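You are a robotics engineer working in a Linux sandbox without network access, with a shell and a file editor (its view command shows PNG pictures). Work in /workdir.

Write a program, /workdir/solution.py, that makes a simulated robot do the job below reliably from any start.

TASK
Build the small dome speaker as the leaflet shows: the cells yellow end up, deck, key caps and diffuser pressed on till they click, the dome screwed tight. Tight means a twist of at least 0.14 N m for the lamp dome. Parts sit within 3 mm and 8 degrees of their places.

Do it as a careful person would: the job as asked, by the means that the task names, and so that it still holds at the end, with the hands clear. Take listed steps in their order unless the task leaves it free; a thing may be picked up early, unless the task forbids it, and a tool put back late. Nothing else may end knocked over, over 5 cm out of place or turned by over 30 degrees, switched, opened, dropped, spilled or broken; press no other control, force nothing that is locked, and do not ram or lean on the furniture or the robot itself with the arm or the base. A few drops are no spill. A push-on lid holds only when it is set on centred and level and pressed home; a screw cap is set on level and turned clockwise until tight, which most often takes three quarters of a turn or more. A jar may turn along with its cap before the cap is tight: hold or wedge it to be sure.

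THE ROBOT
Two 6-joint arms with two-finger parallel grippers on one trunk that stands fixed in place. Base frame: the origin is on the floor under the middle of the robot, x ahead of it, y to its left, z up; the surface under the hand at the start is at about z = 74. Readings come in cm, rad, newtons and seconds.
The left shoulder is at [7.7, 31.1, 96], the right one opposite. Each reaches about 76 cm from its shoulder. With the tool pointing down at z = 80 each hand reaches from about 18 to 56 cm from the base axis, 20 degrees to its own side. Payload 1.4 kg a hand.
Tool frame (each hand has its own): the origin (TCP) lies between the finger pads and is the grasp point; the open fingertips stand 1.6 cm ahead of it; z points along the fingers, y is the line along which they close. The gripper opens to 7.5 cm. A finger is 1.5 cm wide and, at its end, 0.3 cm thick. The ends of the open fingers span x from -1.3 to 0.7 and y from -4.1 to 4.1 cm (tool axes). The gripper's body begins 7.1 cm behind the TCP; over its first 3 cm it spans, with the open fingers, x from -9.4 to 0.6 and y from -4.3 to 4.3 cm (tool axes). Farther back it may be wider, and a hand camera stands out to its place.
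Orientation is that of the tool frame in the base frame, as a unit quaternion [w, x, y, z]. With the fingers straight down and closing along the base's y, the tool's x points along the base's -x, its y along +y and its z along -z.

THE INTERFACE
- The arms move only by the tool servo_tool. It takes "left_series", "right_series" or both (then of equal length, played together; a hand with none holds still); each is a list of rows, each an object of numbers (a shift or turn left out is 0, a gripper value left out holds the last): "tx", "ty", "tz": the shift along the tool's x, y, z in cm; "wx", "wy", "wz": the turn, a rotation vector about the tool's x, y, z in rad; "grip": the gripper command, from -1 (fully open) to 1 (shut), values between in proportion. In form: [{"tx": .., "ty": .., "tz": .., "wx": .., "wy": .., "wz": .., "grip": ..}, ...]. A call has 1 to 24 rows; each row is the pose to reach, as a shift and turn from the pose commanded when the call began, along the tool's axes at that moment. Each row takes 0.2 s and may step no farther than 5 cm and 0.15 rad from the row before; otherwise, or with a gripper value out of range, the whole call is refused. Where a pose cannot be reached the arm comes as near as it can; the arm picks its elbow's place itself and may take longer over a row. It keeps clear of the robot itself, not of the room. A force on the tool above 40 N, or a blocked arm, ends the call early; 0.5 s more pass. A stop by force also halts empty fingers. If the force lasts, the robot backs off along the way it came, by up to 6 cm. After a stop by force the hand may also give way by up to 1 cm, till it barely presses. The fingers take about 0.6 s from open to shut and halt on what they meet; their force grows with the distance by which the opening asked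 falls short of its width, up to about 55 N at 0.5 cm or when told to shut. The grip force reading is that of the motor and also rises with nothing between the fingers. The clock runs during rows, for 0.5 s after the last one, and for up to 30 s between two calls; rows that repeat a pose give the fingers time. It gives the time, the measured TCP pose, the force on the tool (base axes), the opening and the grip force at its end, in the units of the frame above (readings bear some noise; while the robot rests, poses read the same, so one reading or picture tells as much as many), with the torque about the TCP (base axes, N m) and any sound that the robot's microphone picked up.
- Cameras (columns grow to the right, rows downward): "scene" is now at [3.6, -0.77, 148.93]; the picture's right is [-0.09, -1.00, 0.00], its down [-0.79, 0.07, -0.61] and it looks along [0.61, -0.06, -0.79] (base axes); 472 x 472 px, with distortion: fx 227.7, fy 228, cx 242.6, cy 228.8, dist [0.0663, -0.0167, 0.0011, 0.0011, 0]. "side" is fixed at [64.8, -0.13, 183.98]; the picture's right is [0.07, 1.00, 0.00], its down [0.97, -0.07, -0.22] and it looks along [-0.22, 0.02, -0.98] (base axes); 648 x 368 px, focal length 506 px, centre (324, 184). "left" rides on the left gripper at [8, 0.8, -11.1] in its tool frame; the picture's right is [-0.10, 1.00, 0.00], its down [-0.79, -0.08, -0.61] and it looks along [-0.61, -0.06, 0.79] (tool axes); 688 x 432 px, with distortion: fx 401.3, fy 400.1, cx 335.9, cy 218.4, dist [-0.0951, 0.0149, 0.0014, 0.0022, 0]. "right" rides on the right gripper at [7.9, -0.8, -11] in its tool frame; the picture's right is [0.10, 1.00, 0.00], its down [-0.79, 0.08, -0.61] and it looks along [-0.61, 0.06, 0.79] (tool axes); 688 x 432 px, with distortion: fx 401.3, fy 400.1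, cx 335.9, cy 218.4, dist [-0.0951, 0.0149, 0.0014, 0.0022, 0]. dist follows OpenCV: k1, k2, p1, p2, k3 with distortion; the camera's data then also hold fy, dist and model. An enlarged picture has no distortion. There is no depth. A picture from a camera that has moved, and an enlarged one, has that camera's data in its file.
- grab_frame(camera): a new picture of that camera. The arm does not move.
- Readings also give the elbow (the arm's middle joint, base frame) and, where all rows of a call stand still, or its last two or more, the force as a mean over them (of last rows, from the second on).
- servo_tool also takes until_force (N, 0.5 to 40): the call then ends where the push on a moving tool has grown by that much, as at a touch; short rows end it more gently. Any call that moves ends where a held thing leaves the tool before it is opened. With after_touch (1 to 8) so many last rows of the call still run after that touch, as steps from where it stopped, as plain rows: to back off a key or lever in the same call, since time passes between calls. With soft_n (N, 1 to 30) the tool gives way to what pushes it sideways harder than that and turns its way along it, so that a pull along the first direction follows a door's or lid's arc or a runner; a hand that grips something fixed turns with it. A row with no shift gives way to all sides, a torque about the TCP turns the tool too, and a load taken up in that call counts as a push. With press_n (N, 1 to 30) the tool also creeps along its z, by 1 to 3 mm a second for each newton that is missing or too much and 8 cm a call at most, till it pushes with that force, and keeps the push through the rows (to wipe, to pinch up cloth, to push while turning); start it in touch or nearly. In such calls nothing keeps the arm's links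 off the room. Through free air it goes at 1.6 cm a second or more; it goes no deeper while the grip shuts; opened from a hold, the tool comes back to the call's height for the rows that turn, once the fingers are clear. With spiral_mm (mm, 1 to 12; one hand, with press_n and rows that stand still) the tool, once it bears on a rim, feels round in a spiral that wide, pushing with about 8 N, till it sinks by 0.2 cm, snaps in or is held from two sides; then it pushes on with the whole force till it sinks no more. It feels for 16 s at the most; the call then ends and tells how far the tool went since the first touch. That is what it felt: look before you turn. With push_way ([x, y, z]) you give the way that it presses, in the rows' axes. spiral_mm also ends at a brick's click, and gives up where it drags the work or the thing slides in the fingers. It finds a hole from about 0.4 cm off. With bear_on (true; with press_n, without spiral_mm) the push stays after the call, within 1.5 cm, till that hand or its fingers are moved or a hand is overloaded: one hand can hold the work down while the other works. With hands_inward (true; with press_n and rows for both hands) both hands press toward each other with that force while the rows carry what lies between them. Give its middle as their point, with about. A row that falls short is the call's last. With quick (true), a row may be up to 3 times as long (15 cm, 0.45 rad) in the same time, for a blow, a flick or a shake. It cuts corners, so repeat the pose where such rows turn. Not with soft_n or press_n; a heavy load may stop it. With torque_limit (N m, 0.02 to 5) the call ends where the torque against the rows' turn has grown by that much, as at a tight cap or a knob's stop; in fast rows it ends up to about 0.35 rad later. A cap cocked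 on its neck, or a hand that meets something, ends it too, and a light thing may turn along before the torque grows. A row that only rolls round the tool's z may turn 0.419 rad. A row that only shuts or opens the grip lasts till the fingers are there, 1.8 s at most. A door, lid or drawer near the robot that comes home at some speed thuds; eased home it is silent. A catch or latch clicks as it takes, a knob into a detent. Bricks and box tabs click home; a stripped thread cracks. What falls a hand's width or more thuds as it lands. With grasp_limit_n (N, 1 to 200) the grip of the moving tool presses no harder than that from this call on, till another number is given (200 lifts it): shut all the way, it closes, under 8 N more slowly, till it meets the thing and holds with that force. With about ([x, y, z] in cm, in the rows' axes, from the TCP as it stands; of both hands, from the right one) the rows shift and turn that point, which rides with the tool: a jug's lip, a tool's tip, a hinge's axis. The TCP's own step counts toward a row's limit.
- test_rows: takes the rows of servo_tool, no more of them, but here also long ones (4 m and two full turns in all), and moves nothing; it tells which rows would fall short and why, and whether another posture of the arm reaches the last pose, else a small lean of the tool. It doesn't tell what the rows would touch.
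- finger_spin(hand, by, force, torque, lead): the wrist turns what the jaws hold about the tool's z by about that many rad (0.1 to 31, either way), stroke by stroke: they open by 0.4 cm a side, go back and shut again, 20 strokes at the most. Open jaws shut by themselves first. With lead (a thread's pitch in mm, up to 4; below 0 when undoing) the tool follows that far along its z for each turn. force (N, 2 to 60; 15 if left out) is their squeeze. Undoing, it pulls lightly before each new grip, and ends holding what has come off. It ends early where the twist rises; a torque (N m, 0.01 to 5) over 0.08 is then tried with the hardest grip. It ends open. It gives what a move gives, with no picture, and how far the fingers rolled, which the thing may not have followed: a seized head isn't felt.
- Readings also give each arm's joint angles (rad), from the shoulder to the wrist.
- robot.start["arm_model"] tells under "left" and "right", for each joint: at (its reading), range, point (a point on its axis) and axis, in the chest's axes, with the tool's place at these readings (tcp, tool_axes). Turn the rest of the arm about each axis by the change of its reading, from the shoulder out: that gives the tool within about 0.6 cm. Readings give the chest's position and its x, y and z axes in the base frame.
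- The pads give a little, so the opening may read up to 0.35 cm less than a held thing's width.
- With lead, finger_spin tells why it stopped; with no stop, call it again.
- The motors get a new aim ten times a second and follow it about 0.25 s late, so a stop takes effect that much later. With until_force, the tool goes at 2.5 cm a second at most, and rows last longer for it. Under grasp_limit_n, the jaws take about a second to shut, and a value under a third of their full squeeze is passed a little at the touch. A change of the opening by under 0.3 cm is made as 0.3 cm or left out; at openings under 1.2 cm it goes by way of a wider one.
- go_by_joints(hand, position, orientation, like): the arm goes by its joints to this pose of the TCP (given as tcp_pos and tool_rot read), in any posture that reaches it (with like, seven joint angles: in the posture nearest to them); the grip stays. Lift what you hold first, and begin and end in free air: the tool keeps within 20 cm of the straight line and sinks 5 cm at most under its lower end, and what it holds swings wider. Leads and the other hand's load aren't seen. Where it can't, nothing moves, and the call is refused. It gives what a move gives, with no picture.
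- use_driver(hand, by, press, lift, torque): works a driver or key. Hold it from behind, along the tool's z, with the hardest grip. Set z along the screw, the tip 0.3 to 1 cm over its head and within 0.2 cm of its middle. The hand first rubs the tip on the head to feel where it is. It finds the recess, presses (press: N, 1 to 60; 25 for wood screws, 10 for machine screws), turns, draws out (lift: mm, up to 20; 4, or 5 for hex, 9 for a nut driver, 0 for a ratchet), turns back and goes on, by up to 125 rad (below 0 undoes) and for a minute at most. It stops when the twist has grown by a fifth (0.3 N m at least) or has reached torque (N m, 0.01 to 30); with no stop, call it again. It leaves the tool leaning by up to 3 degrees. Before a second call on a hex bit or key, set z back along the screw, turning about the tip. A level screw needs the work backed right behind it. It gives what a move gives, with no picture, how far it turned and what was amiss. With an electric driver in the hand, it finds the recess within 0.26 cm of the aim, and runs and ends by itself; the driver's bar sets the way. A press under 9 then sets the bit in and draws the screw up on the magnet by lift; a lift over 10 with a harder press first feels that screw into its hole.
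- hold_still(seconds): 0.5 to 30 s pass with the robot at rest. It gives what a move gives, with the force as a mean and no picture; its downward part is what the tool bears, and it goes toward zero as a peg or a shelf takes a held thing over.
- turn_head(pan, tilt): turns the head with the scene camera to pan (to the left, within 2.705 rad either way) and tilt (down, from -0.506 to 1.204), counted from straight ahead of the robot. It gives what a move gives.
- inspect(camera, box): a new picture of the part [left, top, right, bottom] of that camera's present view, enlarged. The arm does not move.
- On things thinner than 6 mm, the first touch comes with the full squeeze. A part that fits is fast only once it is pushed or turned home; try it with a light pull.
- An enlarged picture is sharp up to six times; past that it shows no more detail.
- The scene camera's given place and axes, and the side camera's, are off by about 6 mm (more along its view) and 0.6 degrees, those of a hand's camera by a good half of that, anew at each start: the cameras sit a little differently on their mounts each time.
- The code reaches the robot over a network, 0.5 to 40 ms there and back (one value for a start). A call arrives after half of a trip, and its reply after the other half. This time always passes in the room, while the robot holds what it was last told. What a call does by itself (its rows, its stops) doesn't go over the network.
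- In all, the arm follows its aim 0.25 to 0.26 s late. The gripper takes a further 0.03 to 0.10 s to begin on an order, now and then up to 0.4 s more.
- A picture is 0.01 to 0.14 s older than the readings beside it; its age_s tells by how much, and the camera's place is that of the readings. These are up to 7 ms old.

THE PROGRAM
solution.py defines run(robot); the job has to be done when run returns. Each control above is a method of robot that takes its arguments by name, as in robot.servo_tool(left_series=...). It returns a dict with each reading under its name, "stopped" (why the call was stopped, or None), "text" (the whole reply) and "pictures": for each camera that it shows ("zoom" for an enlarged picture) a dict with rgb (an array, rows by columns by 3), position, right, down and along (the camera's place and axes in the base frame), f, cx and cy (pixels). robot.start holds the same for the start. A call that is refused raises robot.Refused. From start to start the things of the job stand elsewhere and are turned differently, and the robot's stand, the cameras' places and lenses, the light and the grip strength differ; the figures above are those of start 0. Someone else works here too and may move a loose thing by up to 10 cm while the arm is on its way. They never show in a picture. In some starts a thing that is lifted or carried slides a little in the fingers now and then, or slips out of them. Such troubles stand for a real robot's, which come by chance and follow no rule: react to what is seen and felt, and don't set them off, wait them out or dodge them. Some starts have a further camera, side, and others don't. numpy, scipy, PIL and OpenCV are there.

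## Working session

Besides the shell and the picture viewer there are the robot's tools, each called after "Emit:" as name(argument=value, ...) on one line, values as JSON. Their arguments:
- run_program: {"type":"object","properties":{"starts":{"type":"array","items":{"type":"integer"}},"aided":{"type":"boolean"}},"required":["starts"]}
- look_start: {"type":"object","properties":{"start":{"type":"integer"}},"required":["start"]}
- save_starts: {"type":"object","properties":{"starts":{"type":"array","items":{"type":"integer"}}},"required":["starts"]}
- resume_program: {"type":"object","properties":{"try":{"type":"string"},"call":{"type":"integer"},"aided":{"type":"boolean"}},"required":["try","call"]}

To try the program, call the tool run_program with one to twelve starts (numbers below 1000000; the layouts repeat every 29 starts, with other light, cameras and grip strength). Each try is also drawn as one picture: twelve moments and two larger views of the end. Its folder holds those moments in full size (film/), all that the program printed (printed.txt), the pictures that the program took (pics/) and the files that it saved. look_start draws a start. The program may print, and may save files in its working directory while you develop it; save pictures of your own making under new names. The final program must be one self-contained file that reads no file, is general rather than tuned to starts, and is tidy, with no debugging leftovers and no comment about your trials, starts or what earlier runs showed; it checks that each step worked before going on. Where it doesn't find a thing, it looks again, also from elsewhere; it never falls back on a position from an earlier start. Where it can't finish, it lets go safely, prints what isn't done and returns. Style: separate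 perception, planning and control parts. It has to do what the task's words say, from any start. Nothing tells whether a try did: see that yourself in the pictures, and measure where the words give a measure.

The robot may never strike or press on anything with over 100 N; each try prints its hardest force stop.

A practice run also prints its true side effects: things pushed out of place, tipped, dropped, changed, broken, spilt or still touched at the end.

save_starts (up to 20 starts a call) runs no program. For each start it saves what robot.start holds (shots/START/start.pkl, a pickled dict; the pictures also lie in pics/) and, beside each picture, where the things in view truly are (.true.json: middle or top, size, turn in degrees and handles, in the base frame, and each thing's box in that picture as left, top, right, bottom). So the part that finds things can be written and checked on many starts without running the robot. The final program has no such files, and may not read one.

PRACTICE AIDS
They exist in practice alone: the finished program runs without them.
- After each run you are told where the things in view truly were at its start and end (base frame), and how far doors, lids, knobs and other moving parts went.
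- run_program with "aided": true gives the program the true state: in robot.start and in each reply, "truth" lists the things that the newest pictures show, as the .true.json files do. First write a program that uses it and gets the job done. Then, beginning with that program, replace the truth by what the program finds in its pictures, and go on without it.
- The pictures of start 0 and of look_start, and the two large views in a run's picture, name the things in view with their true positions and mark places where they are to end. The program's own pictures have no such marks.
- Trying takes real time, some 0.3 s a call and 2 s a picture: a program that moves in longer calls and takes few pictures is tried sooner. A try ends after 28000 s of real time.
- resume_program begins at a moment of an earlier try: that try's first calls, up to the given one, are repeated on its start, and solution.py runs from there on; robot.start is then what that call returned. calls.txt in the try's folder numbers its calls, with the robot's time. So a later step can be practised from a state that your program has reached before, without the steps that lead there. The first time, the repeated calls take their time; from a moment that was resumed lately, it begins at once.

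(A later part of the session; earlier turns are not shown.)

```bash
cd /workdir && cat src/00_head* src/05_kin* src/10_shape* src/15_parts*
```

```text
"""Builds the small dome speaker of the leaflet with two arms.

The file has five parts: geometry helpers, the shapes of the parts, perception,
motion planning and arm control, and the assembly itself.
Lengths are in cm, angles in rad, poses are 4 x 4 matrices.
"""
from copy import copy
from dataclasses import dataclass, replace
from functools import lru_cache
from itertools import product

import cv2
import numpy as np
from scipy.spatial import ConvexHull
from scipy.spatial.distance import cdist
from scipy.spatial.transform import Rotation

DEG, QUARTER = np.pi / 180, np.pi / 2


# ======================================================================
# Geometry helpers
# ======================================================================

def rot(vector):
    return cv2.Rodrigues(np.array(vector, float))[0]


def rotvec(matrix):
    skew = 0.5 * np.array([matrix[2, 1] - matrix[1, 2], matrix[0, 2] - matrix[2, 0], matrix[1, 0] - matrix[0, 1]])
    sine, cosine = np.sqrt(skew @ skew), 0.5 * (matrix[0, 0] + matrix[1, 1] + matrix[2, 2] - 1)
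    if cosine < -0.9:
        return Rotation.from_matrix(matrix).as_rotvec()
    return skew * np.arctan2(sine, cosine) / max(sine, 1e-12)


def pose(position=(0, 0, 0), rotation=None):
    out = np.eye(4)
    out[:3, 3] = position
    if rotation is not None:
        out[:3, :3] = rotation
    return out


def upright(x, y, z, yaw=0.0):
    return pose((x, y, z), rot((0, 0, yaw)))


def inverse(frame):
    return pose(-frame[:3, :3].T @ frame[:3, 3], frame[:3, :3].T)


def apply(frame, points):
    return np.asarray(points, float) @ frame[:3, :3].T + frame[:3, 3]


def shifted(frame, shift):
    """The frame moved along the axes of its parent."""
    return pose(frame[:3, 3] + shift, frame[:3, :3])


def nudged(frame, step):
    """The frame shifted (step[:3]) and turned (step[3:]) along its own axes."""
    return frame @ pose(step[:3], rot(step[3:]))


def turned_about(frame, point, angle):
    """The frame turned counterclockwise about the vertical through a point."""
    return upright(*point, angle) @ shifted(frame, -point)


def difference(frame, other):
    """The step that nudges frame into other."""
    between = inverse(frame) @ other
    return np.r_[between[:3, 3], rotvec(between[:3, :3])]


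def unit(vectors):
    vectors = np.asarray(vectors, float)
    return vectors / (np.linalg.norm(vectors, axis=-1, keepdims=True) + 1e-12)


def wrap(angle):
    return (angle + np.pi) % (2 * np.pi) - np.pi


def yaw_of(frame):
    return float(np.arctan2(frame[1, 0] - frame[0, 1], frame[0, 0] + frame[1, 1]))


def heading_of(frame):
    """The direction square to a frame's y axis, seen from above; leaning about that axis does not change it."""
    return float(np.arctan2(-frame[0, 1], frame[1, 1]))


def lean_of(frame):
    return float(np.arccos(np.clip(frame[2, 2], -1, 1)))


def turn_between(a, b):
    """The shortest rotation that takes direction a to direction b."""
    a, b = unit(a), unit(b)
    axis = np.cross(a, b)
    return rot(unit(axis) * np.arctan2(np.linalg.norm(axis), a @ b))


def variances(*sigmas):
    return np.diag(np.square(sigmas, dtype=float))


def spread_about(frame, pivot, sigmas):
    """Covariance along a frame's own axes of shifts along, and turns about a pivot in, its parent's axes."""
    back = frame[:3, :3].T
    carry = np.block([[back, back @ np.cross(np.eye(3), frame[:3, 3] - pivot).T], [np.zeros((3, 3)), back]])
    return carry @ variances(*sigmas) @ carry.T


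def hand_rotation(heading, tilt):
    """Fingers down with their jaws level, leaning forward by tilt toward heading; the camera is behind them."""
    return rot((0, 0, heading)) @ np.diag([-1.0, 1.0, -1.0]) @ rot((0, -tilt, 0))


class Kinematics:
    """The six joints of one arm, from the model that the robot gives."""

    JOINTS = [0, 1, 3, 4, 5, 6]

    def __init__(self, start, side):
        model = start["arm_model"][side]
        chest = pose(start["chest position"], np.transpose(start["chest axes"]))
        self.zero = np.array(model["at"], float)[self.JOINTS]
        self.limits = np.array(model["range"], float)[self.JOINTS]
        self.points = apply(chest, model["point"])[self.JOINTS]
        self.axes = unit(np.array(model["axis"]) @ chest[:3, :3].T)[self.JOINTS]
        tool = chest @ pose(model["tcp"], np.transpose(model["tool_axes"]))
        self.tool = pose(tool[:3, 3], Rotation.from_matrix(tool[:3, :3]).as_matrix())
        self.base = self.points[0, :2]

    def forward(self, joints):
        """The tool's pose, its Jacobian (base axes) and the places of the joints."""
        turn, shift, axes, points = np.eye(3), np.zeros(3), np.empty((6, 3)), np.empty((6, 3))
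        for i, angle in enumerate(joints - self.zero):
            axes[i], points[i] = turn @ self.axes[i], turn @ self.points[i] + shift
            turn = turn @ rot(self.axes[i] * angle)
            shift = points[i] - turn @ self.points[i]
        tool = pose(shift, turn) @ self.tool
        return tool, np.vstack([np.cross(axes, tool[:3, 3] - points).T, axes.T]), points

    def bearing(self, position):
        return float(np.arctan2(position[1] - self.base[1], position[0] - self.base[0]))

    def solve(self, target, joints=None):
        """Joint angles for a tool pose, elbow up, or None. They may lie outside the limits."""
        if joints is None:
            swing = self.axes[0, 2] * (self.bearing(target[:3, 3]) - self.bearing(self.tool[:3, 3]))
            joints = np.array([self.zero[0] + swing, 0.6, 1.2, 1.1, 1.57, 0.0])
            joints[5] = difference(self.forward(joints)[0], target)[5] * (self.axes[5] @ self.tool[:3, 2])
        scale = np.array([1, 1, 1, 20, 20, 20.0])
        for _ in range(25):
            tool, jacobian, _ = self.forward(joints)
            miss = scale * np.r_[target[:3, 3] - tool[:3, 3], rotvec(target[:3, :3] @ tool[:3, :3].T)]
            if miss @ miss < 1e-6:
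                return np.r_[joints[:5], wrap(joints[5])]
            jacobian = jacobian * scale[:, None]
            step = np.linalg.solve(jacobian.T @ jacobian + 0.3 * np.eye(6), jacobian.T @ miss)
            joints = joints + step * min(1.0, 0.5 / np.abs(step).max())
        return None


# ======================================================================
# Shapes
# ======================================================================

# Rough looks of the materials (RGB); "any" is a surface of unknown look.
COLOURS = {
    "any": (128, 128, 128), "dark": (42, 43, 47), "black": (25, 26, 26), "slate": (56, 58, 64),
    "white": (150, 148, 142), "steel": (110, 107, 95), "zinc": (75, 72, 61),
    "green": (22, 88, 47), "blue": (38, 58, 100), "yellow": (155, 120, 28),
    "orange": (120, 67, 25), "red": (125, 30, 25), "purple": (68, 54, 98),
    "cyan": (28, 105, 120), "lime": (40, 130, 60), "pink": (125, 45, 100),
    "finger": (45, 43, 42), "ground": (145, 135, 118),
}
COLOUR_ID = {name: index for index, name in enumerate(COLOURS)}
UNKNOWN, GROUND = COLOUR_ID["any"], COLOUR_ID["ground"]


class Shape:
    """A rigid thing made of turned profiles and convex blocks, in its own frame."""

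    def __init__(self):
        self.cones = []    # cx, cy, r0, z0, r1, z1, colour, drilled, weight
        self.rings = []    # cx, cy, r, z, outward r, outward z, weight
        self.blocks = []   # (planes, colour)
        self.lines = []    # (start, end, outward direction, weight)
        self.holes = []    # cx, cy, r
        self.crowns = []   # z and r of a half ball on the axis, whose outline the cones do not give
        self.radius = self.height = 0.0

    def turned(self, profile, at=(0, 0), drilled=False, weight=1.0):
        """Adds a body of revolution.

        The profile lists (r, z, colour up to the next point[, weight of the edge]) and
        runs outward along the bottom, up the outside and inward along the top.
        """
        points = np.array([p[:2] for p in profile], float)
        self.radius = max(self.radius, np.hypot(*at) + points[:, 0].max())
        self.height = max(self.height, points[:, 1].max())
        steps = np.diff(points, axis=0)
        normals = unit(np.c_[steps[:, 1], -steps[:, 0]])
        for i in range(len(steps)):
            self.cones.append((*at, *points[i], *points[i + 1], COLOUR_ID[profile[i][2]], drilled, weight))
        for i, (r, z) in enumerate(points):
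            outward = unit(normals[max(i - 1, 0)] + normals[min(i, len(steps) - 1)])
            ring_weight = weight * (profile[i][3] if len(profile[i]) > 3 else 1.0)
            if r > 0 and ring_weight > 0:
                self.rings.append((*at, r, z, *outward, ring_weight))
        return self

    def hole(self, at, radius, bottom, top, colour):
        self.holes.append((*at, radius))
        return self.turned([(radius, top, colour), (radius, bottom, colour, 0.5)], at)

    def crown(self, z, radius, colour):
        self.crowns.append((z, radius))
        arc = np.linspace(0, np.pi / 2, 9)
        return self.turned([(radius * np.cos(a), z + radius * np.sin(a), colour) for a in arc], weight=0.0)

    def block(self, corners, colour, edges=(), weight=1.0):
        corners = np.asarray(corners, float)
        self.radius = max(self.radius, np.hypot(*corners[:, :2].T).max())
        self.height = max(self.height, corners[:, 2].max())
        planes = np.unique(np.round(ConvexHull(corners).equations, 5), axis=0)
        self.blocks.append((planes, COLOUR_ID[colour]))
        for i, j in edges:
            middle = (corners[i] + corners[j]) / 2
            touching = np.abs(planes[:, :3] @ middle + planes[:, 3]) < 1e-3
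            if touching.any():
                self.lines.append((corners[i], corners[j], unit(planes[touching, :3].sum(0)), weight))
        return self

    def box(self, at, half, bottom, top, colour, weight=1.0):
        corners = [(at[0] + sx * half[0], at[1] + sy * half[1], z)
                   for z in (top, bottom) for sx, sy in ((1, 1), (-1, 1), (-1, -1), (1, -1))]
        edges = [(i, (i + 1) % 4) for i in range(4)]
        if top - bottom > 0.3:
            edges += [(i, i + 4) for i in range(4)] + [(i + 4, (i + 1) % 4 + 4) for i in range(4)]
        return self.block(corners, colour, edges, weight)

    def add(self, other, shift):
        x, y, z = shift
        self.cones += [(cx + x, cy + y, r0, z0 + z, r1, z1 + z, *rest) for cx, cy, r0, z0, r1, z1, *rest in other.cones]
        self.rings += [(cx + x, cy + y, r, level + z, *rest) for cx, cy, r, level, *rest in other.rings]
        self.blocks += [(planes - np.outer(planes[:, :3] @ shift, (0, 0, 0, 1)), colour)
                        for planes, colour in other.blocks]
        self.lines += [(start + shift, end + shift, *rest) for start, end, *rest in other.lines]
        self.holes += [(cx + x, cy + y, r) for cx, cy, r in other.holes]
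        self.crowns += [(level + z, r) for level, r in other.crowns]
        self.radius, self.height = max(self.radius, np.hypot(x, y) + other.radius), max(self.height, z + other.height)

    def core(self):
        """The turned bodies on the axis alone, which look the same at every heading."""
        core = Shape()
        core.cones, core.rings = ([row for row in rows if row[0] == row[1] == 0] for rows in (self.cones, self.rings))
        core.radius, core.height = self.radius, max(max(cone[3], cone[5]) for cone in core.cones)
        core.crowns = self.crowns
        return core

    def details(self):
        """The same bodies with only those edges that show the heading."""
        details = copy(self)
        details.rings = [ring for ring in self.rings if ring[0] or ring[1]]
        details.cones = [cone if cone[0] or cone[1] else (*cone[:-1], 0.0) for cone in self.cones]
        return details

    def main_colour(self):
        _, _, r0, z0, r1, z1, colours, _, _ = np.array(self.cones, float).T
        return int(np.bincount(colours.astype(int), (r0 + r1) * np.hypot(r1 - r0, z1 - z0))[1:].argmax()) + 1

    def corners(self):
        """Points on the rims of a cylinder around the shape."""
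        angles = np.arange(12) * np.pi / 6
        return np.array([(self.radius * np.cos(a), self.radius * np.sin(a), z)
                         for a in angles for z in (0, self.height)])

    def resting(self, spot, heading, lean):
        """The pose in which the shape leans toward heading and touches a floor, with its middle over a spot on it."""
        height = self.height / 2 * abs(np.cos(lean)) + self.radius * np.sin(lean)
        return upright(*spot, heading) @ pose((0, 0, height), rot((0, lean, 0))) @ pose((0, 0, -self.height / 2))

    def at_rest(self, frame, floor):
        """The pose near frame in which the shape stands, lies or stands on its head on a floor."""
        quarters = round(lean_of(frame) / QUARTER)
        heading = np.arctan2(frame[1, 2], frame[0, 2]) if quarters == 1 else heading_of(frame)
        return self.resting((*apply(frame, (0, 0, self.height / 2))[:2], floor), heading, quarters * QUARTER)

    def cast(self, eye, rays):
        """For rays eye + t * ray: the t of the first hit (inf for none) and the colour there."""
        best = np.full(len(rays), np.inf)
        colour = np.full(len(rays), GROUND)
        if self.cones:
            hits, colours = self._cast_cones(eye, rays)
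            first = hits.argmin(1)
            best = hits[np.arange(len(rays)), first]
            colour = np.where(np.isfinite(best), colours[first], GROUND)
        for planes, block_colour in self.blocks:
            slope = rays @ planes[:, :3].T
            slope = np.where(np.abs(slope) < 1e-9, 1e-9, slope)
            t = -(planes[:, :3] @ eye + planes[:, 3]) / slope
            enter = np.where(slope < 0, t, -np.inf).max(1)
            leave = np.where(slope > 0, t, np.inf).min(1)
            hit = (enter < leave) & (enter > 0) & (enter < best)
            best = np.where(hit, enter, best)
            colour = np.where(hit, block_colour, colour)
        return best, colour

    def _cast_cones(self, eye, rays):
        cx, cy, r0, z0, r1, z1, colours, drilled, _ = np.array(self.cones, float).T
        dx, dy, dz = (rays[:, i:i + 1] for i in range(3))
        ox, oy, flat = eye[0] - cx, eye[1] - cy, np.abs(z1 - z0) < 1e-6
        slope = (r1 - r0) / np.where(flat, 1.0, z1 - z0)
        radius = r0 + slope * (eye[2] - z0)
        a = dx * dx + dy * dy - (slope * dz) ** 2
        b = ox * dx + oy * dy - radius * slope * dz
        c = ox * ox + oy * oy - radius * radius
        hits = np.full(a.shape, np.inf)
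        with np.errstate(invalid="ignore", divide="ignore"):
            root = np.sqrt(b * b - a * c)
            for sign in (-1, 1):
                t = np.where(flat, (z0 - eye[2]) / dz, (-b + sign * root) / a)
                z, r = eye[2] + t * dz, np.hypot(ox + t * dx, oy + t * dy)
                inside = np.where(flat, (r - r0) * (r - r1) <= 0, (z - z0) * (z - z1) <= 0) & (t > 0)
                for hx, hy, hr in self.holes:
                    inside &= (drilled == 0) | (np.hypot(eye[0] + t * dx - hx, eye[1] + t * dy - hy) > hr)
                hits = np.where(inside & (t < hits), t, hits)
        return hits, colours.astype(int)

    def edges(self, eye, spacing):
        """Samples of all edges and outlines seen from eye, hidden ones included.

        Returns points, directions along the edge, outward directions, weights and edge numbers.
        """
        runs = []
        for cx, cy, r, z, out_r, out_z, weight in self.rings:
            count = int(np.clip(2 * np.pi * r / spacing, 10, 160))
            angle = np.arange(count) * 2 * np.pi / count
            c, s, one = np.cos(angle), np.sin(angle), np.ones(count)
            runs.append((np.c_[cx + r * c, cy + r * s, z * one], np.c_[-s, c, 0 * one],
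                         np.c_[out_r * c, out_r * s, out_z * one], weight * one))
        for start, end, outward, weight in self.lines + self._outlines(eye):
            length = np.linalg.norm(end - start) / spacing
            count = int(np.clip(length, 1, 60))
            share = (np.arange(count)[:, None] + 0.5) / count
            runs.append((start + share * (end - start), np.tile(unit(end - start), (count, 1)),
                         np.tile(outward, (count, 1)), np.full(count, weight * min(1.0, length))))
        numbers = np.concatenate([np.full(len(run[0]), i) for i, run in enumerate(runs)])
        return (*(np.concatenate(column) for column in zip(*runs)), numbers)

    def _outlines(self, eye):
        lines = []
        for cx, cy, r0, z0, r1, z1, _, _, weight in self.cones:
            if z1 - z0 < 0.12 or weight == 0:
                continue
            out_r, out_z = unit((z1 - z0, r0 - r1))
            cosine = (r0 - out_z * (eye[2] - z0) / out_r) / (np.hypot(eye[0] - cx, eye[1] - cy) + 1e-9)
            if abs(cosine) >= 1:
                continue
            for sign in (-1, 1):
                angle = np.arctan2(eye[1] - cy, eye[0] - cx) + sign * np.arccos(cosine)
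                c, s = np.cos(angle), np.sin(angle)
                lines.append((np.array([cx + r0 * c, cy + r0 * s, z0]), np.array([cx + r1 * c, cy + r1 * s, z1]),
                              np.array([out_r * c, out_r * s, out_z]), weight))
        for z, r in self.crowns:
            middle, angles = np.array([0, 0, z]), np.linspace(0, 2 * np.pi, 49)
            sine = r / np.linalg.norm(eye - middle)
            circle = np.c_[np.sqrt(max(1 - sine ** 2, 0)) * np.c_[np.cos(angles), np.sin(angles)], np.full(49, sine)]
            rim = circle @ turn_between((0, 0, 1), eye - middle).T
            lines += [(middle + r * a, middle + r * b, unit(a + b), 1.0) for a, b in zip(rim, rim[1:]) if a[2] > 0]
        return lines


TABLE, TRAY_FLOOR, TRAY_RIM = 74.0, 0.4, 1.4
POST_X, POST_TOP, SHOULDER = 3.2, 10.5, 5.48
CUP_X, CUP_Y, CUP_TOP, FOOT_FLOOR, FOOT_LEDGE = 1.35, -2.0, 3.22, 1.82, 1.0
STEM_X, STEM_Y, DECK_FLOOR, DECK_SEAT = 1.9, -3.29, 1.0, 9.52


def foot_shape():
    shape = Shape().turned([(0, 0.4, "dark"), (4.68, 0.4, "dark", 0.6), (4.68, FOOT_LEDGE, "dark"),
                            (4.33, FOOT_LEDGE, "dark", 0.5), (4.33, 1.6, "dark"),
                            (4.13, FOOT_FLOOR, "dark"), (0, FOOT_FLOOR, "dark")])
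    for side in (-1, 1):
        shape.turned([(0.58, FOOT_FLOOR, "dark"), (0.58, SHOULDER, "dark"), (0.29, SHOULDER, "steel"),
                      (0.29, 10.38, "any"), (0.16, POST_TOP, "any"), (0, POST_TOP, "any")], (side * POST_X, 0))
        shape.turned([(1.285, FOOT_FLOOR, "white"), (1.285, CUP_TOP, "white"), (1.03, CUP_TOP, "white"),
                      (0.91, 3.1, "any"), (0.91, FOOT_FLOOR, "dark")], (side * CUP_X, CUP_Y))
    return shape


def cell_shape():
    return Shape().turned([(0, 0, "blue"), (0.875, 0, "blue"), (0.875, 2.7, "yellow"), (0.89, 3.35, "yellow"),
                           (0.35, 3.35, "any"), (0.35, 3.45, "any"), (0, 3.45, "any")])


def board_shape():
    shape = Shape().turned([(0, 0, "green"), (4, 0, "green", 0.5), (4, 0.16, "green"), (0, 0.16, "green")],
                           drilled=True)
    for side in (-1, 1):
        shape.hole((side * POST_X, 0), 0.35, 0, 0.16, "green")
    shape.box((0, 0), (0.92, 0.93), 0.16, 1.5, "steel", 0.5)
    for at, half in (((-0.2, -2.56), (0.59, 0.45)), ((-2.24, -1.56), (0.35, 0.25)),
                     ((1.86, -1.56), (0.25, 0.45)), ((0, 2.3), (0.5, 0.3))):
        shape.box(at, half, 0.16, 0.28, "black")
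    return shape


def spacer_shape():
    return Shape().turned([(0.34, 0, "orange"), (0.645, 0, "orange"), (0.645, 1.6, "orange"),
                           (0.42, 1.6, "orange"), (0.34, 1.52, "orange"), (0.34, 0, "orange", 0)])


def driver_shape():
    shape = Shape().turned([(0, 0, "zinc"), (4, 0, "zinc", 0.5), (4, 0.3, "zinc"), (2.5, 0.3, "any"),
                            (1.6, 1.06, "black", 0), (1.69, 1.06, "black"), (1.69, 1.94, "black"),
                            (1.6, 2.0, "black", 0), (0, 2.0, "black")], drilled=True)
    for side in (-1, 1):
        shape.hole((side * POST_X, 0), 0.34, 0, 0.3, "zinc")
    # The strokes of its label, "4 ohm", show its heading better than the holes do.
    for left, right, low, high in ((-0.8, -0.68, -0.27, 0.26), (-1.03, -0.8, -0.18, -0.07), (0.03, 0.16, -0.26, 0.28),
                                   *[(x, x + 0.12, -0.26, 0.13) for x in (0.275, 0.47, 0.69, 0.91)]):
        shape.box(((left + right) / 2, (low + high) / 2), ((right - left) / 2, (high - low) / 2), 2.0, 2.02, "white")
    return shape.turned([(0.21, 2.0, "white", 0), (0.21, 2.02, "white"), (0.09, 2.02, "white", 0.5)], (-0.22, -0.06))


def grille_shape():
    return Shape().turned([(4.4, 0, "slate"), (4.7, 0, "slate"), (4.7, 9, "slate"), (4.4, 9, "slate"),
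                           (4.4, 0, "slate", 0)])


def deck_shape():
    top = DECK_FLOOR
    shape = Shape().turned([(0, 0, "dark"), (4.3, 0, "dark", 0.3), (4.3, 0.4, "dark", 0), (4.7, 0.4, "dark"),
                            (4.7, top, "dark"), (2.45, top, "dark"), (2.45, 2.0, "dark"), (2.35, 2.1, "dark"),
                            (2.1, 2.1, "dark"), (2.1, top, "dark"), (0.29, top, "dark"), (0.29, 1.8, "dark"),
                            (0.22, 1.87, "dark"), (0, 1.87, "dark")], drilled=True)
    for side, colour in ((-1, "red"), (1, "yellow")):
        shape.hole((side * POST_X, 0), 0.34, 0, top, "dark")
        shape.turned([(0.2, top, colour), (0.2, 1.5, colour), (0.14, 1.56, colour), (0, 1.56, colour)],
                     (side * STEM_X, STEM_Y))
    for i, colour in enumerate(("red", "orange", "yellow", "lime", "cyan", "blue", "purple", "pink")):
        at = 1.65 * np.array([np.cos(i * np.pi / 4), np.sin(i * np.pi / 4)])
        shape.box(at, (0.22, 0.22), top, top + 0.06, colour)
    return shape


def cap_shape(colour):
    return Shape().turned([(0, 0.6, colour), (0.24, 0.6, colour, 0), (0.24, 0, colour), (0.595, 0, colour),
                           (0.595, 1.0, colour), (0.5, 1.1, colour), (0, 1.1, colour)])


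def diffuser_shape():
    return Shape().turned([(0, 0, "white"), (1.1, 0, "white"), (1.1, 2.72, "white", 0.2), (0.56, 3.77, "white"),
                           (0, 3.77, "white")])


def dome_shape():
    wall = [(0, 0, "purple"), (2.83, 0, "purple"), (2.83, 1.2, "purple", 0.3), (2.82, 1.2, "purple", 0),
            (2.82, 3.62, "purple", 0)]
    return Shape().turned(wall).crown(3.62, 2.82, "purple")
```

```bash
cd /workdir && cat src/16_specs* src/20_view* src/22_fit*
```

```text
# A finger in the tool's frame, from its tip up: z, x of its slanted edge, and how far its inner
# and outer faces lie beyond the opening. Its straight edge is at x = FINGER_BACK.
FINGER = np.array([(1.55, -0.5, -0.04, 0.26), (-1.1, -2.92, 0.04, 0.72), (-3.5, -5.12, 0.2, 1.72),
                   (-5.0, -7.2, 0.3, 2.7), (-6.9, -9.4, 0.3, 2.9)])
FINGERTIP, FINGER_BACK, FULL_GAP = np.array([0, 0, 1.55]), 0.6, 7.5


def fingers_shape(gap):
    shape = Shape()
    for side in (-1, 1):
        for level in range(len(FINGER) - 1):
            corners = [(x, side * (gap / 2 + y), z) for z, front, inner, outer in FINGER[level:level + 2]
                       for x, y in ((FINGER_BACK, inner), (FINGER_BACK, outer), (front, outer), (front, inner))]
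            edges = [(i, i + 4) for i in range(4)] * (level < 2) + [(i, (i + 1) % 4) for i in range(4)] * (level < 1)
            shape.block(corners, "finger", edges)
    return shape


@dataclass
class Design:
    """What is known of a part beforehand, in its own frame."""

    name: str
    shape: Shape
    solids: list            # x, y, inner radius, outer radius, bottom, top
    width: float            # between the jaws
    grip_height: float      # of the fingertips
    seat: tuple = (0, 0, 0)  # in the foot's frame
    entry: float = 0.0      # how far over its seat it meets what guides it
    keyed: bool = False     # its heading matters
    clicks: bool = False
    proud: float = 0.0      # how far over its seat it rests before it is pressed or screwed home
    topples: int = 0        # by how many quarter turns a fall may leave it from standing


def designs():
    """The parts in the leaflet's order."""
    board_top = SHOULDER + 0.16
    deck_top = DECK_SEAT + DECK_FLOOR
    foot = [(0, 0, 0, 4.7, 0, FOOT_FLOOR)]
    for side in (-1, 1):
        foot += [(side * POST_X, 0, 0, 0.58, 0, SHOULDER), (side * POST_X, 0, 0, 0.29, 0, POST_TOP),
                 (side * CUP_X, CUP_Y, 0, 1.29, 0, CUP_TOP)]
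    deck = [(0, 0, 0, 4.7, 0, DECK_FLOOR), (0, 0, 2.1, 2.45, 0, 2.1), (0, 0, 0, 0.29, 0, 1.87)]
    deck += [(side * STEM_X, STEM_Y, 0, 0.2, 0, 1.56) for side in (-1, 1)]
    return [
        Design("foot", foot_shape(), foot, 0.58, 8.0, keyed=True),
        *[Design("cell", cell_shape(), [(0, 0, 0, 0.88, 0, 3.45)], 1.75, 2.0,
                 (side * CUP_X, CUP_Y, FOOT_FLOOR), CUP_TOP - FOOT_FLOOR, topples=2) for side in (-1, 1)],
        Design("board", board_shape(), [(0, 0, 0, 4, 0, 0.2), (0, 0, 0, 0.95, 0, 1.5)], 2.0, 0.5,
               (0, 0, SHOULDER), POST_TOP - SHOULDER, keyed=True),
        *[Design("spacer", spacer_shape(), [(0, 0, 0, 0.645, 0, 1.6)], 1.29, 0.45,
                 (side * POST_X, 0, board_top), POST_TOP - board_top, topples=1) for side in (-1, 1)],
        Design("driver", driver_shape(), [(0, 0, 0, 4, 0, 0.3), (0, 0, 0, 1.69, 0, 1.95)], 3.38, 1.05,
               (0, 0, board_top + 1.6), POST_TOP - board_top - 1.6, keyed=True),
        Design("grille", grille_shape(), [(0, 0, 4.4, 4.7, 0, 9)], 0.42, 7.3,
               (0, 0, FOOT_LEDGE), FOOT_FLOOR - FOOT_LEDGE),
        Design("deck", deck_shape(), deck, 4.9, 1.25, (0, 0, DECK_SEAT), POST_TOP - DECK_SEAT,
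               keyed=True, clicks=True, proud=0.1),
        *[Design(colour + " key cap", cap_shape(colour), [(0, 0, 0, 0.6, 0, 1.1)], 1.19, 0.3,
                 (side * STEM_X, STEM_Y, deck_top), 0.65, clicks=True, proud=0.1, topples=2)
          for side, colour in ((-1, "red"), (1, "yellow"))],
        Design("diffuser", diffuser_shape(), [(0, 0, 0, 1.1, 0, 3.8)], 2.2, 1.4, (0, 0, deck_top - 0.08), 1.0,
               clicks=True, proud=0.2, topples=1),
        Design("dome", dome_shape(), [(0, 0, 0, 2.83, 0, 5.2), (0, 0, 0, 2.3, 0, 6.4)], 5.64, 2.1,
               (0, 0, deck_top), 1.1, proud=0.6, topples=1),
    ]


# ======================================================================
# Perception
# ======================================================================

OPPONENTS = np.array([[1 / 3, 1 / 3, 1 / 3], [1.3, -1.3, 0], [0.5, 0.5, -1]], np.float32)


def tone(rgb):
    """Log brightness and two colour contrasts, which shadows hardly change."""
    return np.log(np.asarray(rgb, np.float32) + 10) @ OPPONENTS.T


TONES = tone(list(COLOURS.values()))


class View:
    """One picture with its lens; frame is the camera's pose in the base frame as it is read."""

    def __init__(self, picture):
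        self.rgb = picture["rgb"]
        self.height, self.width = self.rgb.shape[:2]
        self.focal = np.array([picture["f"], picture.get("fy", picture["f"])], float)
        self.centre = np.array([picture["cx"], picture["cy"]], float) - 0.5
        self.dist = np.array(picture.get("dist", np.zeros(5)), float)
        axes = np.c_[picture["right"], picture["down"], picture["along"]]
        self.frame = pose(picture["position"], rot(rotvec(axes)))
        self._blurred = {}

    def project(self, points):
        """Pixels of points given in the camera's frame."""
        points = np.asarray(points, float)
        depth = np.maximum(points[..., 2], 0.1)
        x, y = np.clip(points[..., 0] / depth, -2, 2), np.clip(points[..., 1] / depth, -2, 2)
        k1, k2, p1, p2, k3 = self.dist
        r2 = np.minimum(x * x + y * y, 2.5)
        gain = 1 + r2 * (k1 + r2 * (k2 + r2 * k3))
        bent = np.stack([x * gain + 2 * p1 * x * y + p2 * (r2 + 2 * x * x),
                         y * gain + p1 * (r2 + 2 * y * y) + 2 * p2 * x * y], -1)
        return bent * self.focal + self.centre

    def rays(self, pixels):
        """Directions in the camera's frame, scaled to unit depth."""
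        pixels = np.asarray(pixels, float)
        rays = np.ones(pixels.shape[:-1] + (3,))
        rays[..., :2] = (pixels - self.centre) / self.focal
        for _ in range(6 if self.dist.any() else 0):
            rays[..., :2] += (pixels - self.project(rays)) / self.focal
        return rays

    def contains(self, pixels, margin=3):
        return ((pixels >= margin) & (pixels <= np.array([self.width, self.height]) - 1 - margin)).all(-1)

    def blurred(self, blur):
        if blur not in self._blurred:
            self._blurred[blur] = cv2.GaussianBlur(self.rgb.astype(np.float32), (0, 0), blur)
        return self._blurred[blur]

    def grain(self, blur):
        """The edge strength below which a peak may be mere noise."""
        if ("grain", blur) not in self._blurred:
            steps = np.linalg.norm(np.diff(tone(self.blurred(blur)[::4]), axis=1), axis=-1)
            self._blurred["grain", blur] = 0.03 + 3.5 * np.hypot(blur, 1.0) * float(np.median(steps))
        return self._blurred["grain", blur]

    def sample(self, pixels, blur):
        return self._read(self.blurred(blur), pixels)

    def tones(self, pixels, blur):
        if ("tones", blur) not in self._blurred:
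            self._blurred["tones", blur] = tone(self.blurred(blur))
        return self._read(self._blurred["tones", blur], pixels)

    @staticmethod
    def _read(image, pixels):
        flat = pixels.reshape(len(pixels), -1, 2).astype(np.float32)
        values = cv2.remap(image, flat, None, cv2.INTER_LINEAR, borderMode=cv2.BORDER_REPLICATE)
        return values.reshape(pixels.shape[:-1] + (3,))


def cast_scene(bodies, rays):
    """First hits of camera rays among (shape, pose in the camera's frame) pairs."""
    best, colour = np.full(len(rays), np.inf), np.full(len(rays), GROUND)
    for shape, frame in bodies:
        t, found = shape.cast(inverse(frame)[:3, 3], rays @ frame[:3, :3])
        colour = np.where(t < best, found, colour)
        best = np.minimum(t, best)
    return best, colour


class Outline:
    """The edges of a shape that a view should show, with the contrast expected across each."""

    def __init__(self, view, shape, frame, others=(), spacing=7.0):
        self.view = view
        pixel = max(frame[2, 3], 5.0) / view.focal[0]
        points, along, outward, weights, numbers = shape.edges(inverse(frame)[:3, 3], spacing * pixel)
        bodies = [(shape, frame), *others]
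        placed = apply(frame, points)
        keep = (placed[:, 2] > 2) & view.contains(view.project(placed))
        keep[keep] = cast_scene(bodies, apply(frame, points + 0.012 * outward)[keep])[0] > 0.998
        self.points, self.along = points[keep], along[keep]
        self.weights, self.numbers = weights[keep], numbers[keep]
        self.count = len(self.points)
        if not self.count:
            return
        pixels, normals = self.place(frame)
        sides = [cast_scene(bodies, view.rays(pixels + s * 1.5 * normals)) for s in (-1, 1)]
        (depth_a, colour_a), (depth_b, colour_b) = sides
        contrast = TONES[colour_b] - TONES[colour_a]
        size = np.linalg.norm(contrast, axis=1)
        known = (colour_a != UNKNOWN) & (colour_b != UNKNOWN) & (size > 0.4)
        self.contrast = unit(contrast) * known[:, None]
        step = np.abs(np.minimum(depth_a, 1e3) - np.minimum(depth_b, 1e3)) > 0.25 + 6 * pixel
        self.weights = self.weights * np.where(known, 1.0, np.where(step | (colour_a != colour_b), 0.6, 0.3))

    def place(self, frame):
        """Pixels of the samples and the edge normals there."""
        pixels = self.view.project(apply(frame, self.points))
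        tangents = unit(self.view.project(apply(frame, self.points + 0.01 * self.along)) - pixels)
        return pixels, np.c_[tangents[:, 1], -tangents[:, 0]]

    def response(self, gradients):
        """How well tone gradients (samples x ... x 3) match the expected contrasts."""
        contrast = self.contrast.reshape((self.count,) + (1,) * (gradients.ndim - 2) + (3,))
        size = np.linalg.norm(gradients, axis=-1)
        signed = np.maximum((gradients * contrast).sum(-1), 0.25 * size)
        return np.where(contrast.any(-1), signed, size)

    def profiles(self, frame, reach, blur):
        """Edge strength along each normal, averaged over a short stretch of the edge."""
        pixels, normals = self.place(frame)
        stride = max(1.0, 0.7 * blur)
        count = int(np.ceil(reach / stride)) + 2
        offsets = np.arange(-count, count + 1) * stride
        tangents = np.c_[-normals[:, 1], normals[:, 0]]
        grid = (pixels[:, None, None] + offsets[None, :, None, None] * normals[:, None, None]
                + np.array([-2.0, 0.0, 2.0])[None, None, :, None] * tangents[:, None, None])
        values = self.view.sample(grid, blur).mean(2)
        # The logarithm draws an edge toward its dark side, so the finest search does without it.
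        values = tone(values) if reach > 6 else values / (values.mean(1, keepdims=True) + 10) @ OPPONENTS.T
        gradients = (values[:, 2:] - values[:, :-2]) * np.hypot(blur, 1.0) / stride
        return offsets[1:-1], self.response(gradients) * self.view.contains(grid[:, 1:-1, 1], 1)

    def peaks(self, frame, reach, blur, keep):
        """For each sample the offsets of the strongest edges along its normal and a trust in each."""
        offsets, strength = self.profiles(frame, reach, blur)
        left, middle, right = strength[:, :-2], strength[:, 1:-1], strength[:, 2:]
        heights = middle * ((middle >= left) & (middle > right))
        best = np.argsort(-heights, 1)[:, :keep]
        a, b, c, height = (np.take_along_axis(x, best, 1) for x in (left, middle, right, heights))
        fraction = np.clip(0.5 * (a - c) / np.minimum(a - 2 * b + c, -1e-6), -0.5, 0.5)
        floor = self.view.grain(blur)
        trust = height ** 2 / (height ** 2 + floor ** 2) * (0.5 + 0.5 * height / (height + 0.2))
        return offsets[1:-1][best] + fraction * (offsets[1] - offsets[0]), trust

    def slopes(self, frame):
        """Motion of each sample along its normal per step of the shape along its own axes."""
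        pixels, normals = self.place(frame)
        moved = [self.view.project(apply(nudged(frame, 1e-4 * step), self.points)) for step in np.eye(6)]
        return np.stack([((m - pixels) * normals).sum(1) for m in moved], 1) / 1e-4


def descend(outline, frame, prior, reach, blur, steps, widths):
    """Pulls each trial step onto the nearby edges; returns the best step, its score and its information.

    prior is (step to the expected pose, information about it), both along the shape's axes.
    """
    offsets, trust = outline.peaks(frame, reach, blur, 5 if reach > 6 else 2)
    slopes, (expected, certainty) = outline.slopes(frame), prior
    for width in widths:
        miss = offsets[None] - (steps @ slopes.T)[..., None]
        merit = trust[None] * np.exp(-0.5 * (miss / width) ** 2)
        best = merit.argmax(2)[..., None]
        weights = np.take_along_axis(merit, best, 2)[..., 0] * outline.weights
        miss = np.take_along_axis(miss, best, 2)[..., 0]
        information = (slopes.T[None] * weights[:, None]) @ slopes / max(width, 1.0) ** 2
        pull = (weights * miss) @ slopes / max(width, 1.0) ** 2 + (expected - steps) @ certainty
        steps = steps + np.linalg.solve(information + certainty, pull[..., None])[..., 0]
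    stray = steps - expected
    scores = weights.sum(1) - 0.5 * ((stray @ certainty) * stray).sum(1)
    winner = scores.argmax()
    return steps[winner], scores[winner], information[winner]


class Match:
    """A shape laid onto a picture: its pose in the camera's frame and how well it agrees."""

    def __init__(self, view, shape, frame, spread, others=()):
        """Looks for the shape near frame; spread is the covariance of that guess along its own axes."""
        self.view, self.shape, self.others = view, shape, others
        self.frame, self.score, self.samples, self.information = frame, 0.0, 0.0, np.zeros((6, 6))
        certainty, random = np.linalg.inv(spread), np.random.default_rng(0)
        outline = Outline(view, shape, frame, others)
        if outline.count < 12:
            return
        slopes = outline.slopes(frame)
        doubt = 3 * np.sqrt(np.percentile(((slopes @ spread) * slopes).sum(1), 90))
        if doubt > 24:
            self._slide(spread)
        for reach, blur, trials, widths in ((24, 1.5, 150, (5, 4, 3, 3, 2, 2, 1.5, 1.5)),
                                            (10, 1.2, 60, (3, 2, 2, 1.5, 1.2, 1.2)), (4, 1.0, 1, (1.5, 1, 1, 1))):
            if reach > max(10, 2.4 * doubt):
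                continue
            if self.frame is not frame:
                outline = Outline(view, shape, self.frame, others)
            if outline.count < 12:
                return
            slopes = outline.slopes(self.frame)
            scatter = np.linalg.inv(slopes.T @ slopes * 6 / (outline.count * (0.45 * reach) ** 2) + certainty)
            steps = random.normal(size=(trials, 6)) @ np.linalg.cholesky(scatter).T
            steps[0] = 0
            prior = difference(self.frame, frame), certainty
            step, score, self.information = descend(outline, self.frame, prior, reach, blur, steps, widths)
            self.frame = nudged(self.frame, step)
        self.samples = outline.weights.sum()
        self.score = score / self.samples

    def _slide(self, spread):
        """Moves the shape across the picture to where its edges and colours agree best."""
        middle = np.array([0, 0, self.shape.height / 2])
        here = self.view.project(apply(self.frame, middle))
        slopes = np.array([self.view.project(apply(nudged(self.frame, 1e-4 * step), middle)) - here
                           for step in np.eye(6)]).T / 1e-4
        scatter = slopes @ spread @ slopes.T + 9 * np.eye(2)
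        shifts, scores = slide_scores(self.view, self.shape, self.frame, self.others,
                                      min(3.5 * np.sqrt(np.diag(scatter).max()), 260))
        scores -= 0.005 * ((shifts @ np.linalg.inv(scatter)) * shifts).sum(1)
        self.frame = nudged(self.frame, spread @ slopes.T @ np.linalg.solve(scatter, shifts[scores.argmax()]))

    def merit(self):
        return self.score * min(1.0, 0.1 + 1.2 * self.colour_score())

    def colour_score(self):
        pixels, colours = surface_samples(self.view, self.shape, self.frame, self.others)
        return float(colour_agreement(self.view.tones(pixels, 1.0), colours).mean()) if len(pixels) else 0.5


def surface_samples(view, shape, frame, others, count=40):
    """Pixels that should show the shape, with the colour of each."""
    corners = view.project(apply(frame, shape.corners()))
    grid = np.meshgrid(*np.linspace(corners.min(0), corners.max(0), 18).T)
    pixels = np.stack(grid, -1).reshape(-1, 2)
    pixels = pixels[view.contains(pixels)]
    rays = view.rays(pixels)
    depth, colours = cast_scene([(shape, frame)], rays)
    keep = np.flatnonzero((depth < cast_scene(others, rays)[0]) & (colours != UNKNOWN))
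    keep = np.random.default_rng(0).permutation(keep)[:count]
    return pixels[keep], colours[keep]


def colour_agreement(tones, colours):
    """From 0 to 1, for tones (samples x ... x 3) against one colour for each sample."""
    expected = TONES[colours].reshape((len(colours),) + (1,) * (tones.ndim - 2) + (3,))
    vivid = np.linalg.norm(expected[..., 1:], axis=-1)
    hue = expected[..., 1:] / (vivid[..., None] + 1e-6)
    miss = tones - expected
    fading = (miss[..., 1:] * hue).sum(-1)
    turning = miss[..., 1] * hue[..., 1] - miss[..., 2] * hue[..., 0]
    return np.exp(-0.5 * ((miss[..., 0] / 0.8) ** 2 + (fading / (0.18 + 0.32 * vivid)) ** 2
                          + (turning / (0.17 + 0.08 * vivid)) ** 2))


def slide_scores(view, shape, frame, others, reach):
    """Shifts of the shape's image by up to reach pixels, and how well the picture agrees with each."""
    size = view.focal[0] * shape.radius / max(frame[2, 3], 5.0)
    blur = float(max(np.clip(np.round(size / 16), 2, 4), np.ceil(reach / 70)))
    line = np.arange(-np.ceil(reach / blur), np.ceil(reach / blur) + 1) * blur
    shifts = np.stack(np.meshgrid(line, line), -1).reshape(-1, 2).astype(np.float32)
    scores = np.zeros(len(shifts))
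    outline = Outline(view, shape, frame, others, spacing=float(np.clip(size / 4, 4, 24)))
    if outline.count:
        pixels, normals = outline.place(frame)
        across, along = (view.tones((pixels + blur * way)[:, None] + shifts, blur)
                         - view.tones((pixels - blur * way)[:, None] + shifts, blur)
                         for way in (normals, normals[:, ::-1] * (1, -1)))
        strength = np.maximum(outline.response(across) - np.linalg.norm(along, axis=-1), 0)
        half = np.where(outline.contrast.any(1), 0.2, 0.06)[:, None]
        scores += outline.weights @ (strength / (strength + half)) / outline.weights.sum()
    pixels, colours = surface_samples(view, shape, frame, others)
    if len(pixels):
        scores += 0.5 * colour_agreement(view.tones(pixels[:, None] + shifts, blur), colours).mean(0)
    return shifts, scores


def search_table(views, shape, spots, rests, tilt, others):
    """Matches of a shape near some spots on the table, the best first, each with its pose in the base frame.

    views are (view, camera pose) pairs, rests the poses in which the shape may rest on the origin of the
    table top, give or take a tilt, and others the (shape, pose) pairs of the things that are known to be there.
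    """
    seeds = [seed for spot in spots for seed in _seeds(views, shape.core(), rests, np.array([*spot, TABLE]))]
    taken = [(apply(place, (0, 0, other.height / 2))[:2], other.radius) for other, place in others]
    matches = []
    for _, place, view, camera in sorted(seeds, key=lambda seed: -seed[0]):
        middle = apply(place, (0, 0, shape.height / 2))
        is_free = all(np.hypot(*(middle[:2] - at)) > 0.7 * (radius + shape.radius) for at, radius in taken)
        is_new = all(np.linalg.norm((place - other)[:3, 3]) > 0.7 or place[:3, 2] @ other[:3, 2] < 0.95
                     for _, other in matches)
        if is_free and is_new and len(matches) < 6 + len(rests):
            hiding = [(other, inverse(camera) @ other_place) for other, other_place in others]
            spread = spread_about(place, middle, (0.3, 0.3, 0.3 + 3 * tilt, 0.03 + tilt, 0.03 + tilt, 0.15))
            match = match_any_heading(view, shape, inverse(camera) @ place, spread, hiding)
            match.score *= min(1.0, match.samples / (1 + 0.7 * Outline(view, shape, match.frame).weights.sum()))
            matches.append((match, camera @ match.frame))
    return sorted(matches, key=lambda entry: -entry[0].merit())


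def offside(view, camera, point):
    """How far from the middle of a picture a point shows; 1 at its border."""
    return np.abs(2 * view.project(apply(inverse(camera), point)) / (view.width, view.height) - 1).max()


def most_central(views, point):
    return min(views, key=lambda entry: offside(*entry[:2], point))


def _seeds(views, shape, rests, spot):
    """The likeliest places of a round shape within a few cm of a spot on the table."""
    view, camera = most_central(views, spot + (0, 0, shape.height / 2))
    square = np.stack(np.meshgrid(*[np.linspace(-5.5, 5.5, 28)] * 2, [rests[0][2, 3] + min(shape.height, 2) / 2]), -1)
    pixels = view.project(apply(inverse(camera), spot + square.reshape(1, -1, 3)))
    agreement = colour_agreement(view.tones(pixels, 1.0), np.array([shape.main_colour()]))
    if offside(view, camera, spot) > 1.1 or agreement.max() < 0.6:
        return
    for rest in rests:
        place = shifted(rest, spot)
        frame, middle = inverse(camera) @ place, apply(place, (0, 0, shape.height / 2))
        scale = view.focal[0] / frame[2, 3]
        shifts, scores = slide_scores(view, shape, frame, (), 5.2 * scale)
        for _ in range(2):
            best = shifts[scores.argmax()]
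            ray = camera[:3, :3] @ view.rays(view.project(apply(inverse(camera), middle)) + best)
            found = camera[:3, 3] + ray * (middle[2] - camera[2, 3]) / ray[2]
            yield scores.max(), shifted(place, found - middle), view, camera
            scores = scores * (np.linalg.norm(shifts - best, axis=1) > 1.5 * shape.radius * scale)


def match_any_heading(view, shape, frame, spread, others):
    """Matches a shape whose turn about its own axis may be far from that of frame."""
    plain, details = Match(view, shape, frame, spread, others), shape.details()
    if not details.rings:
        return plain
    core = Match(view, shape.core(), frame, spread, others)
    if core.score < 0.25:
        return plain

    def support(outline, trial):
        if not outline.count:
            return 0.0
        return outline.peaks(trial, 1, 1.2, 1)[1][:, 0] @ outline.weights / (outline.weights.sum() + 10)

    trials = []
    for sector in range(0, 360, 24):
        outline = Outline(view, details, core.frame @ upright(0, 0, 0, sector * DEG), others, spacing=5.0)
        trials += [(support(outline, core.frame @ upright(0, 0, 0, yaw)), yaw)
                   for yaw in (sector + np.arange(-12, 12, 3)) * DEG]
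    yaws = []
    for _, yaw in sorted(trials, reverse=True):
        if len(yaws) < 3 and all(abs(wrap(yaw - other)) > 15 * DEG for other in yaws):
            yaws.append(yaw)
    near = variances(0.15, 0.15, 0.15, 0.02, 0.02, 0.04)
    matches = [Match(view, shape, core.frame @ upright(0, 0, 0, yaw), near, others) for yaw in yaws] + [plain]
    # Of headings that look alike, the one nearer to the guess wins.
    return max(matches, key=lambda match: support(Outline(view, details, match.frame, others, 5.0), match.frame)
               * (1 + 0.03 * np.cos(yaw_of(inverse(frame) @ match.frame))))
```

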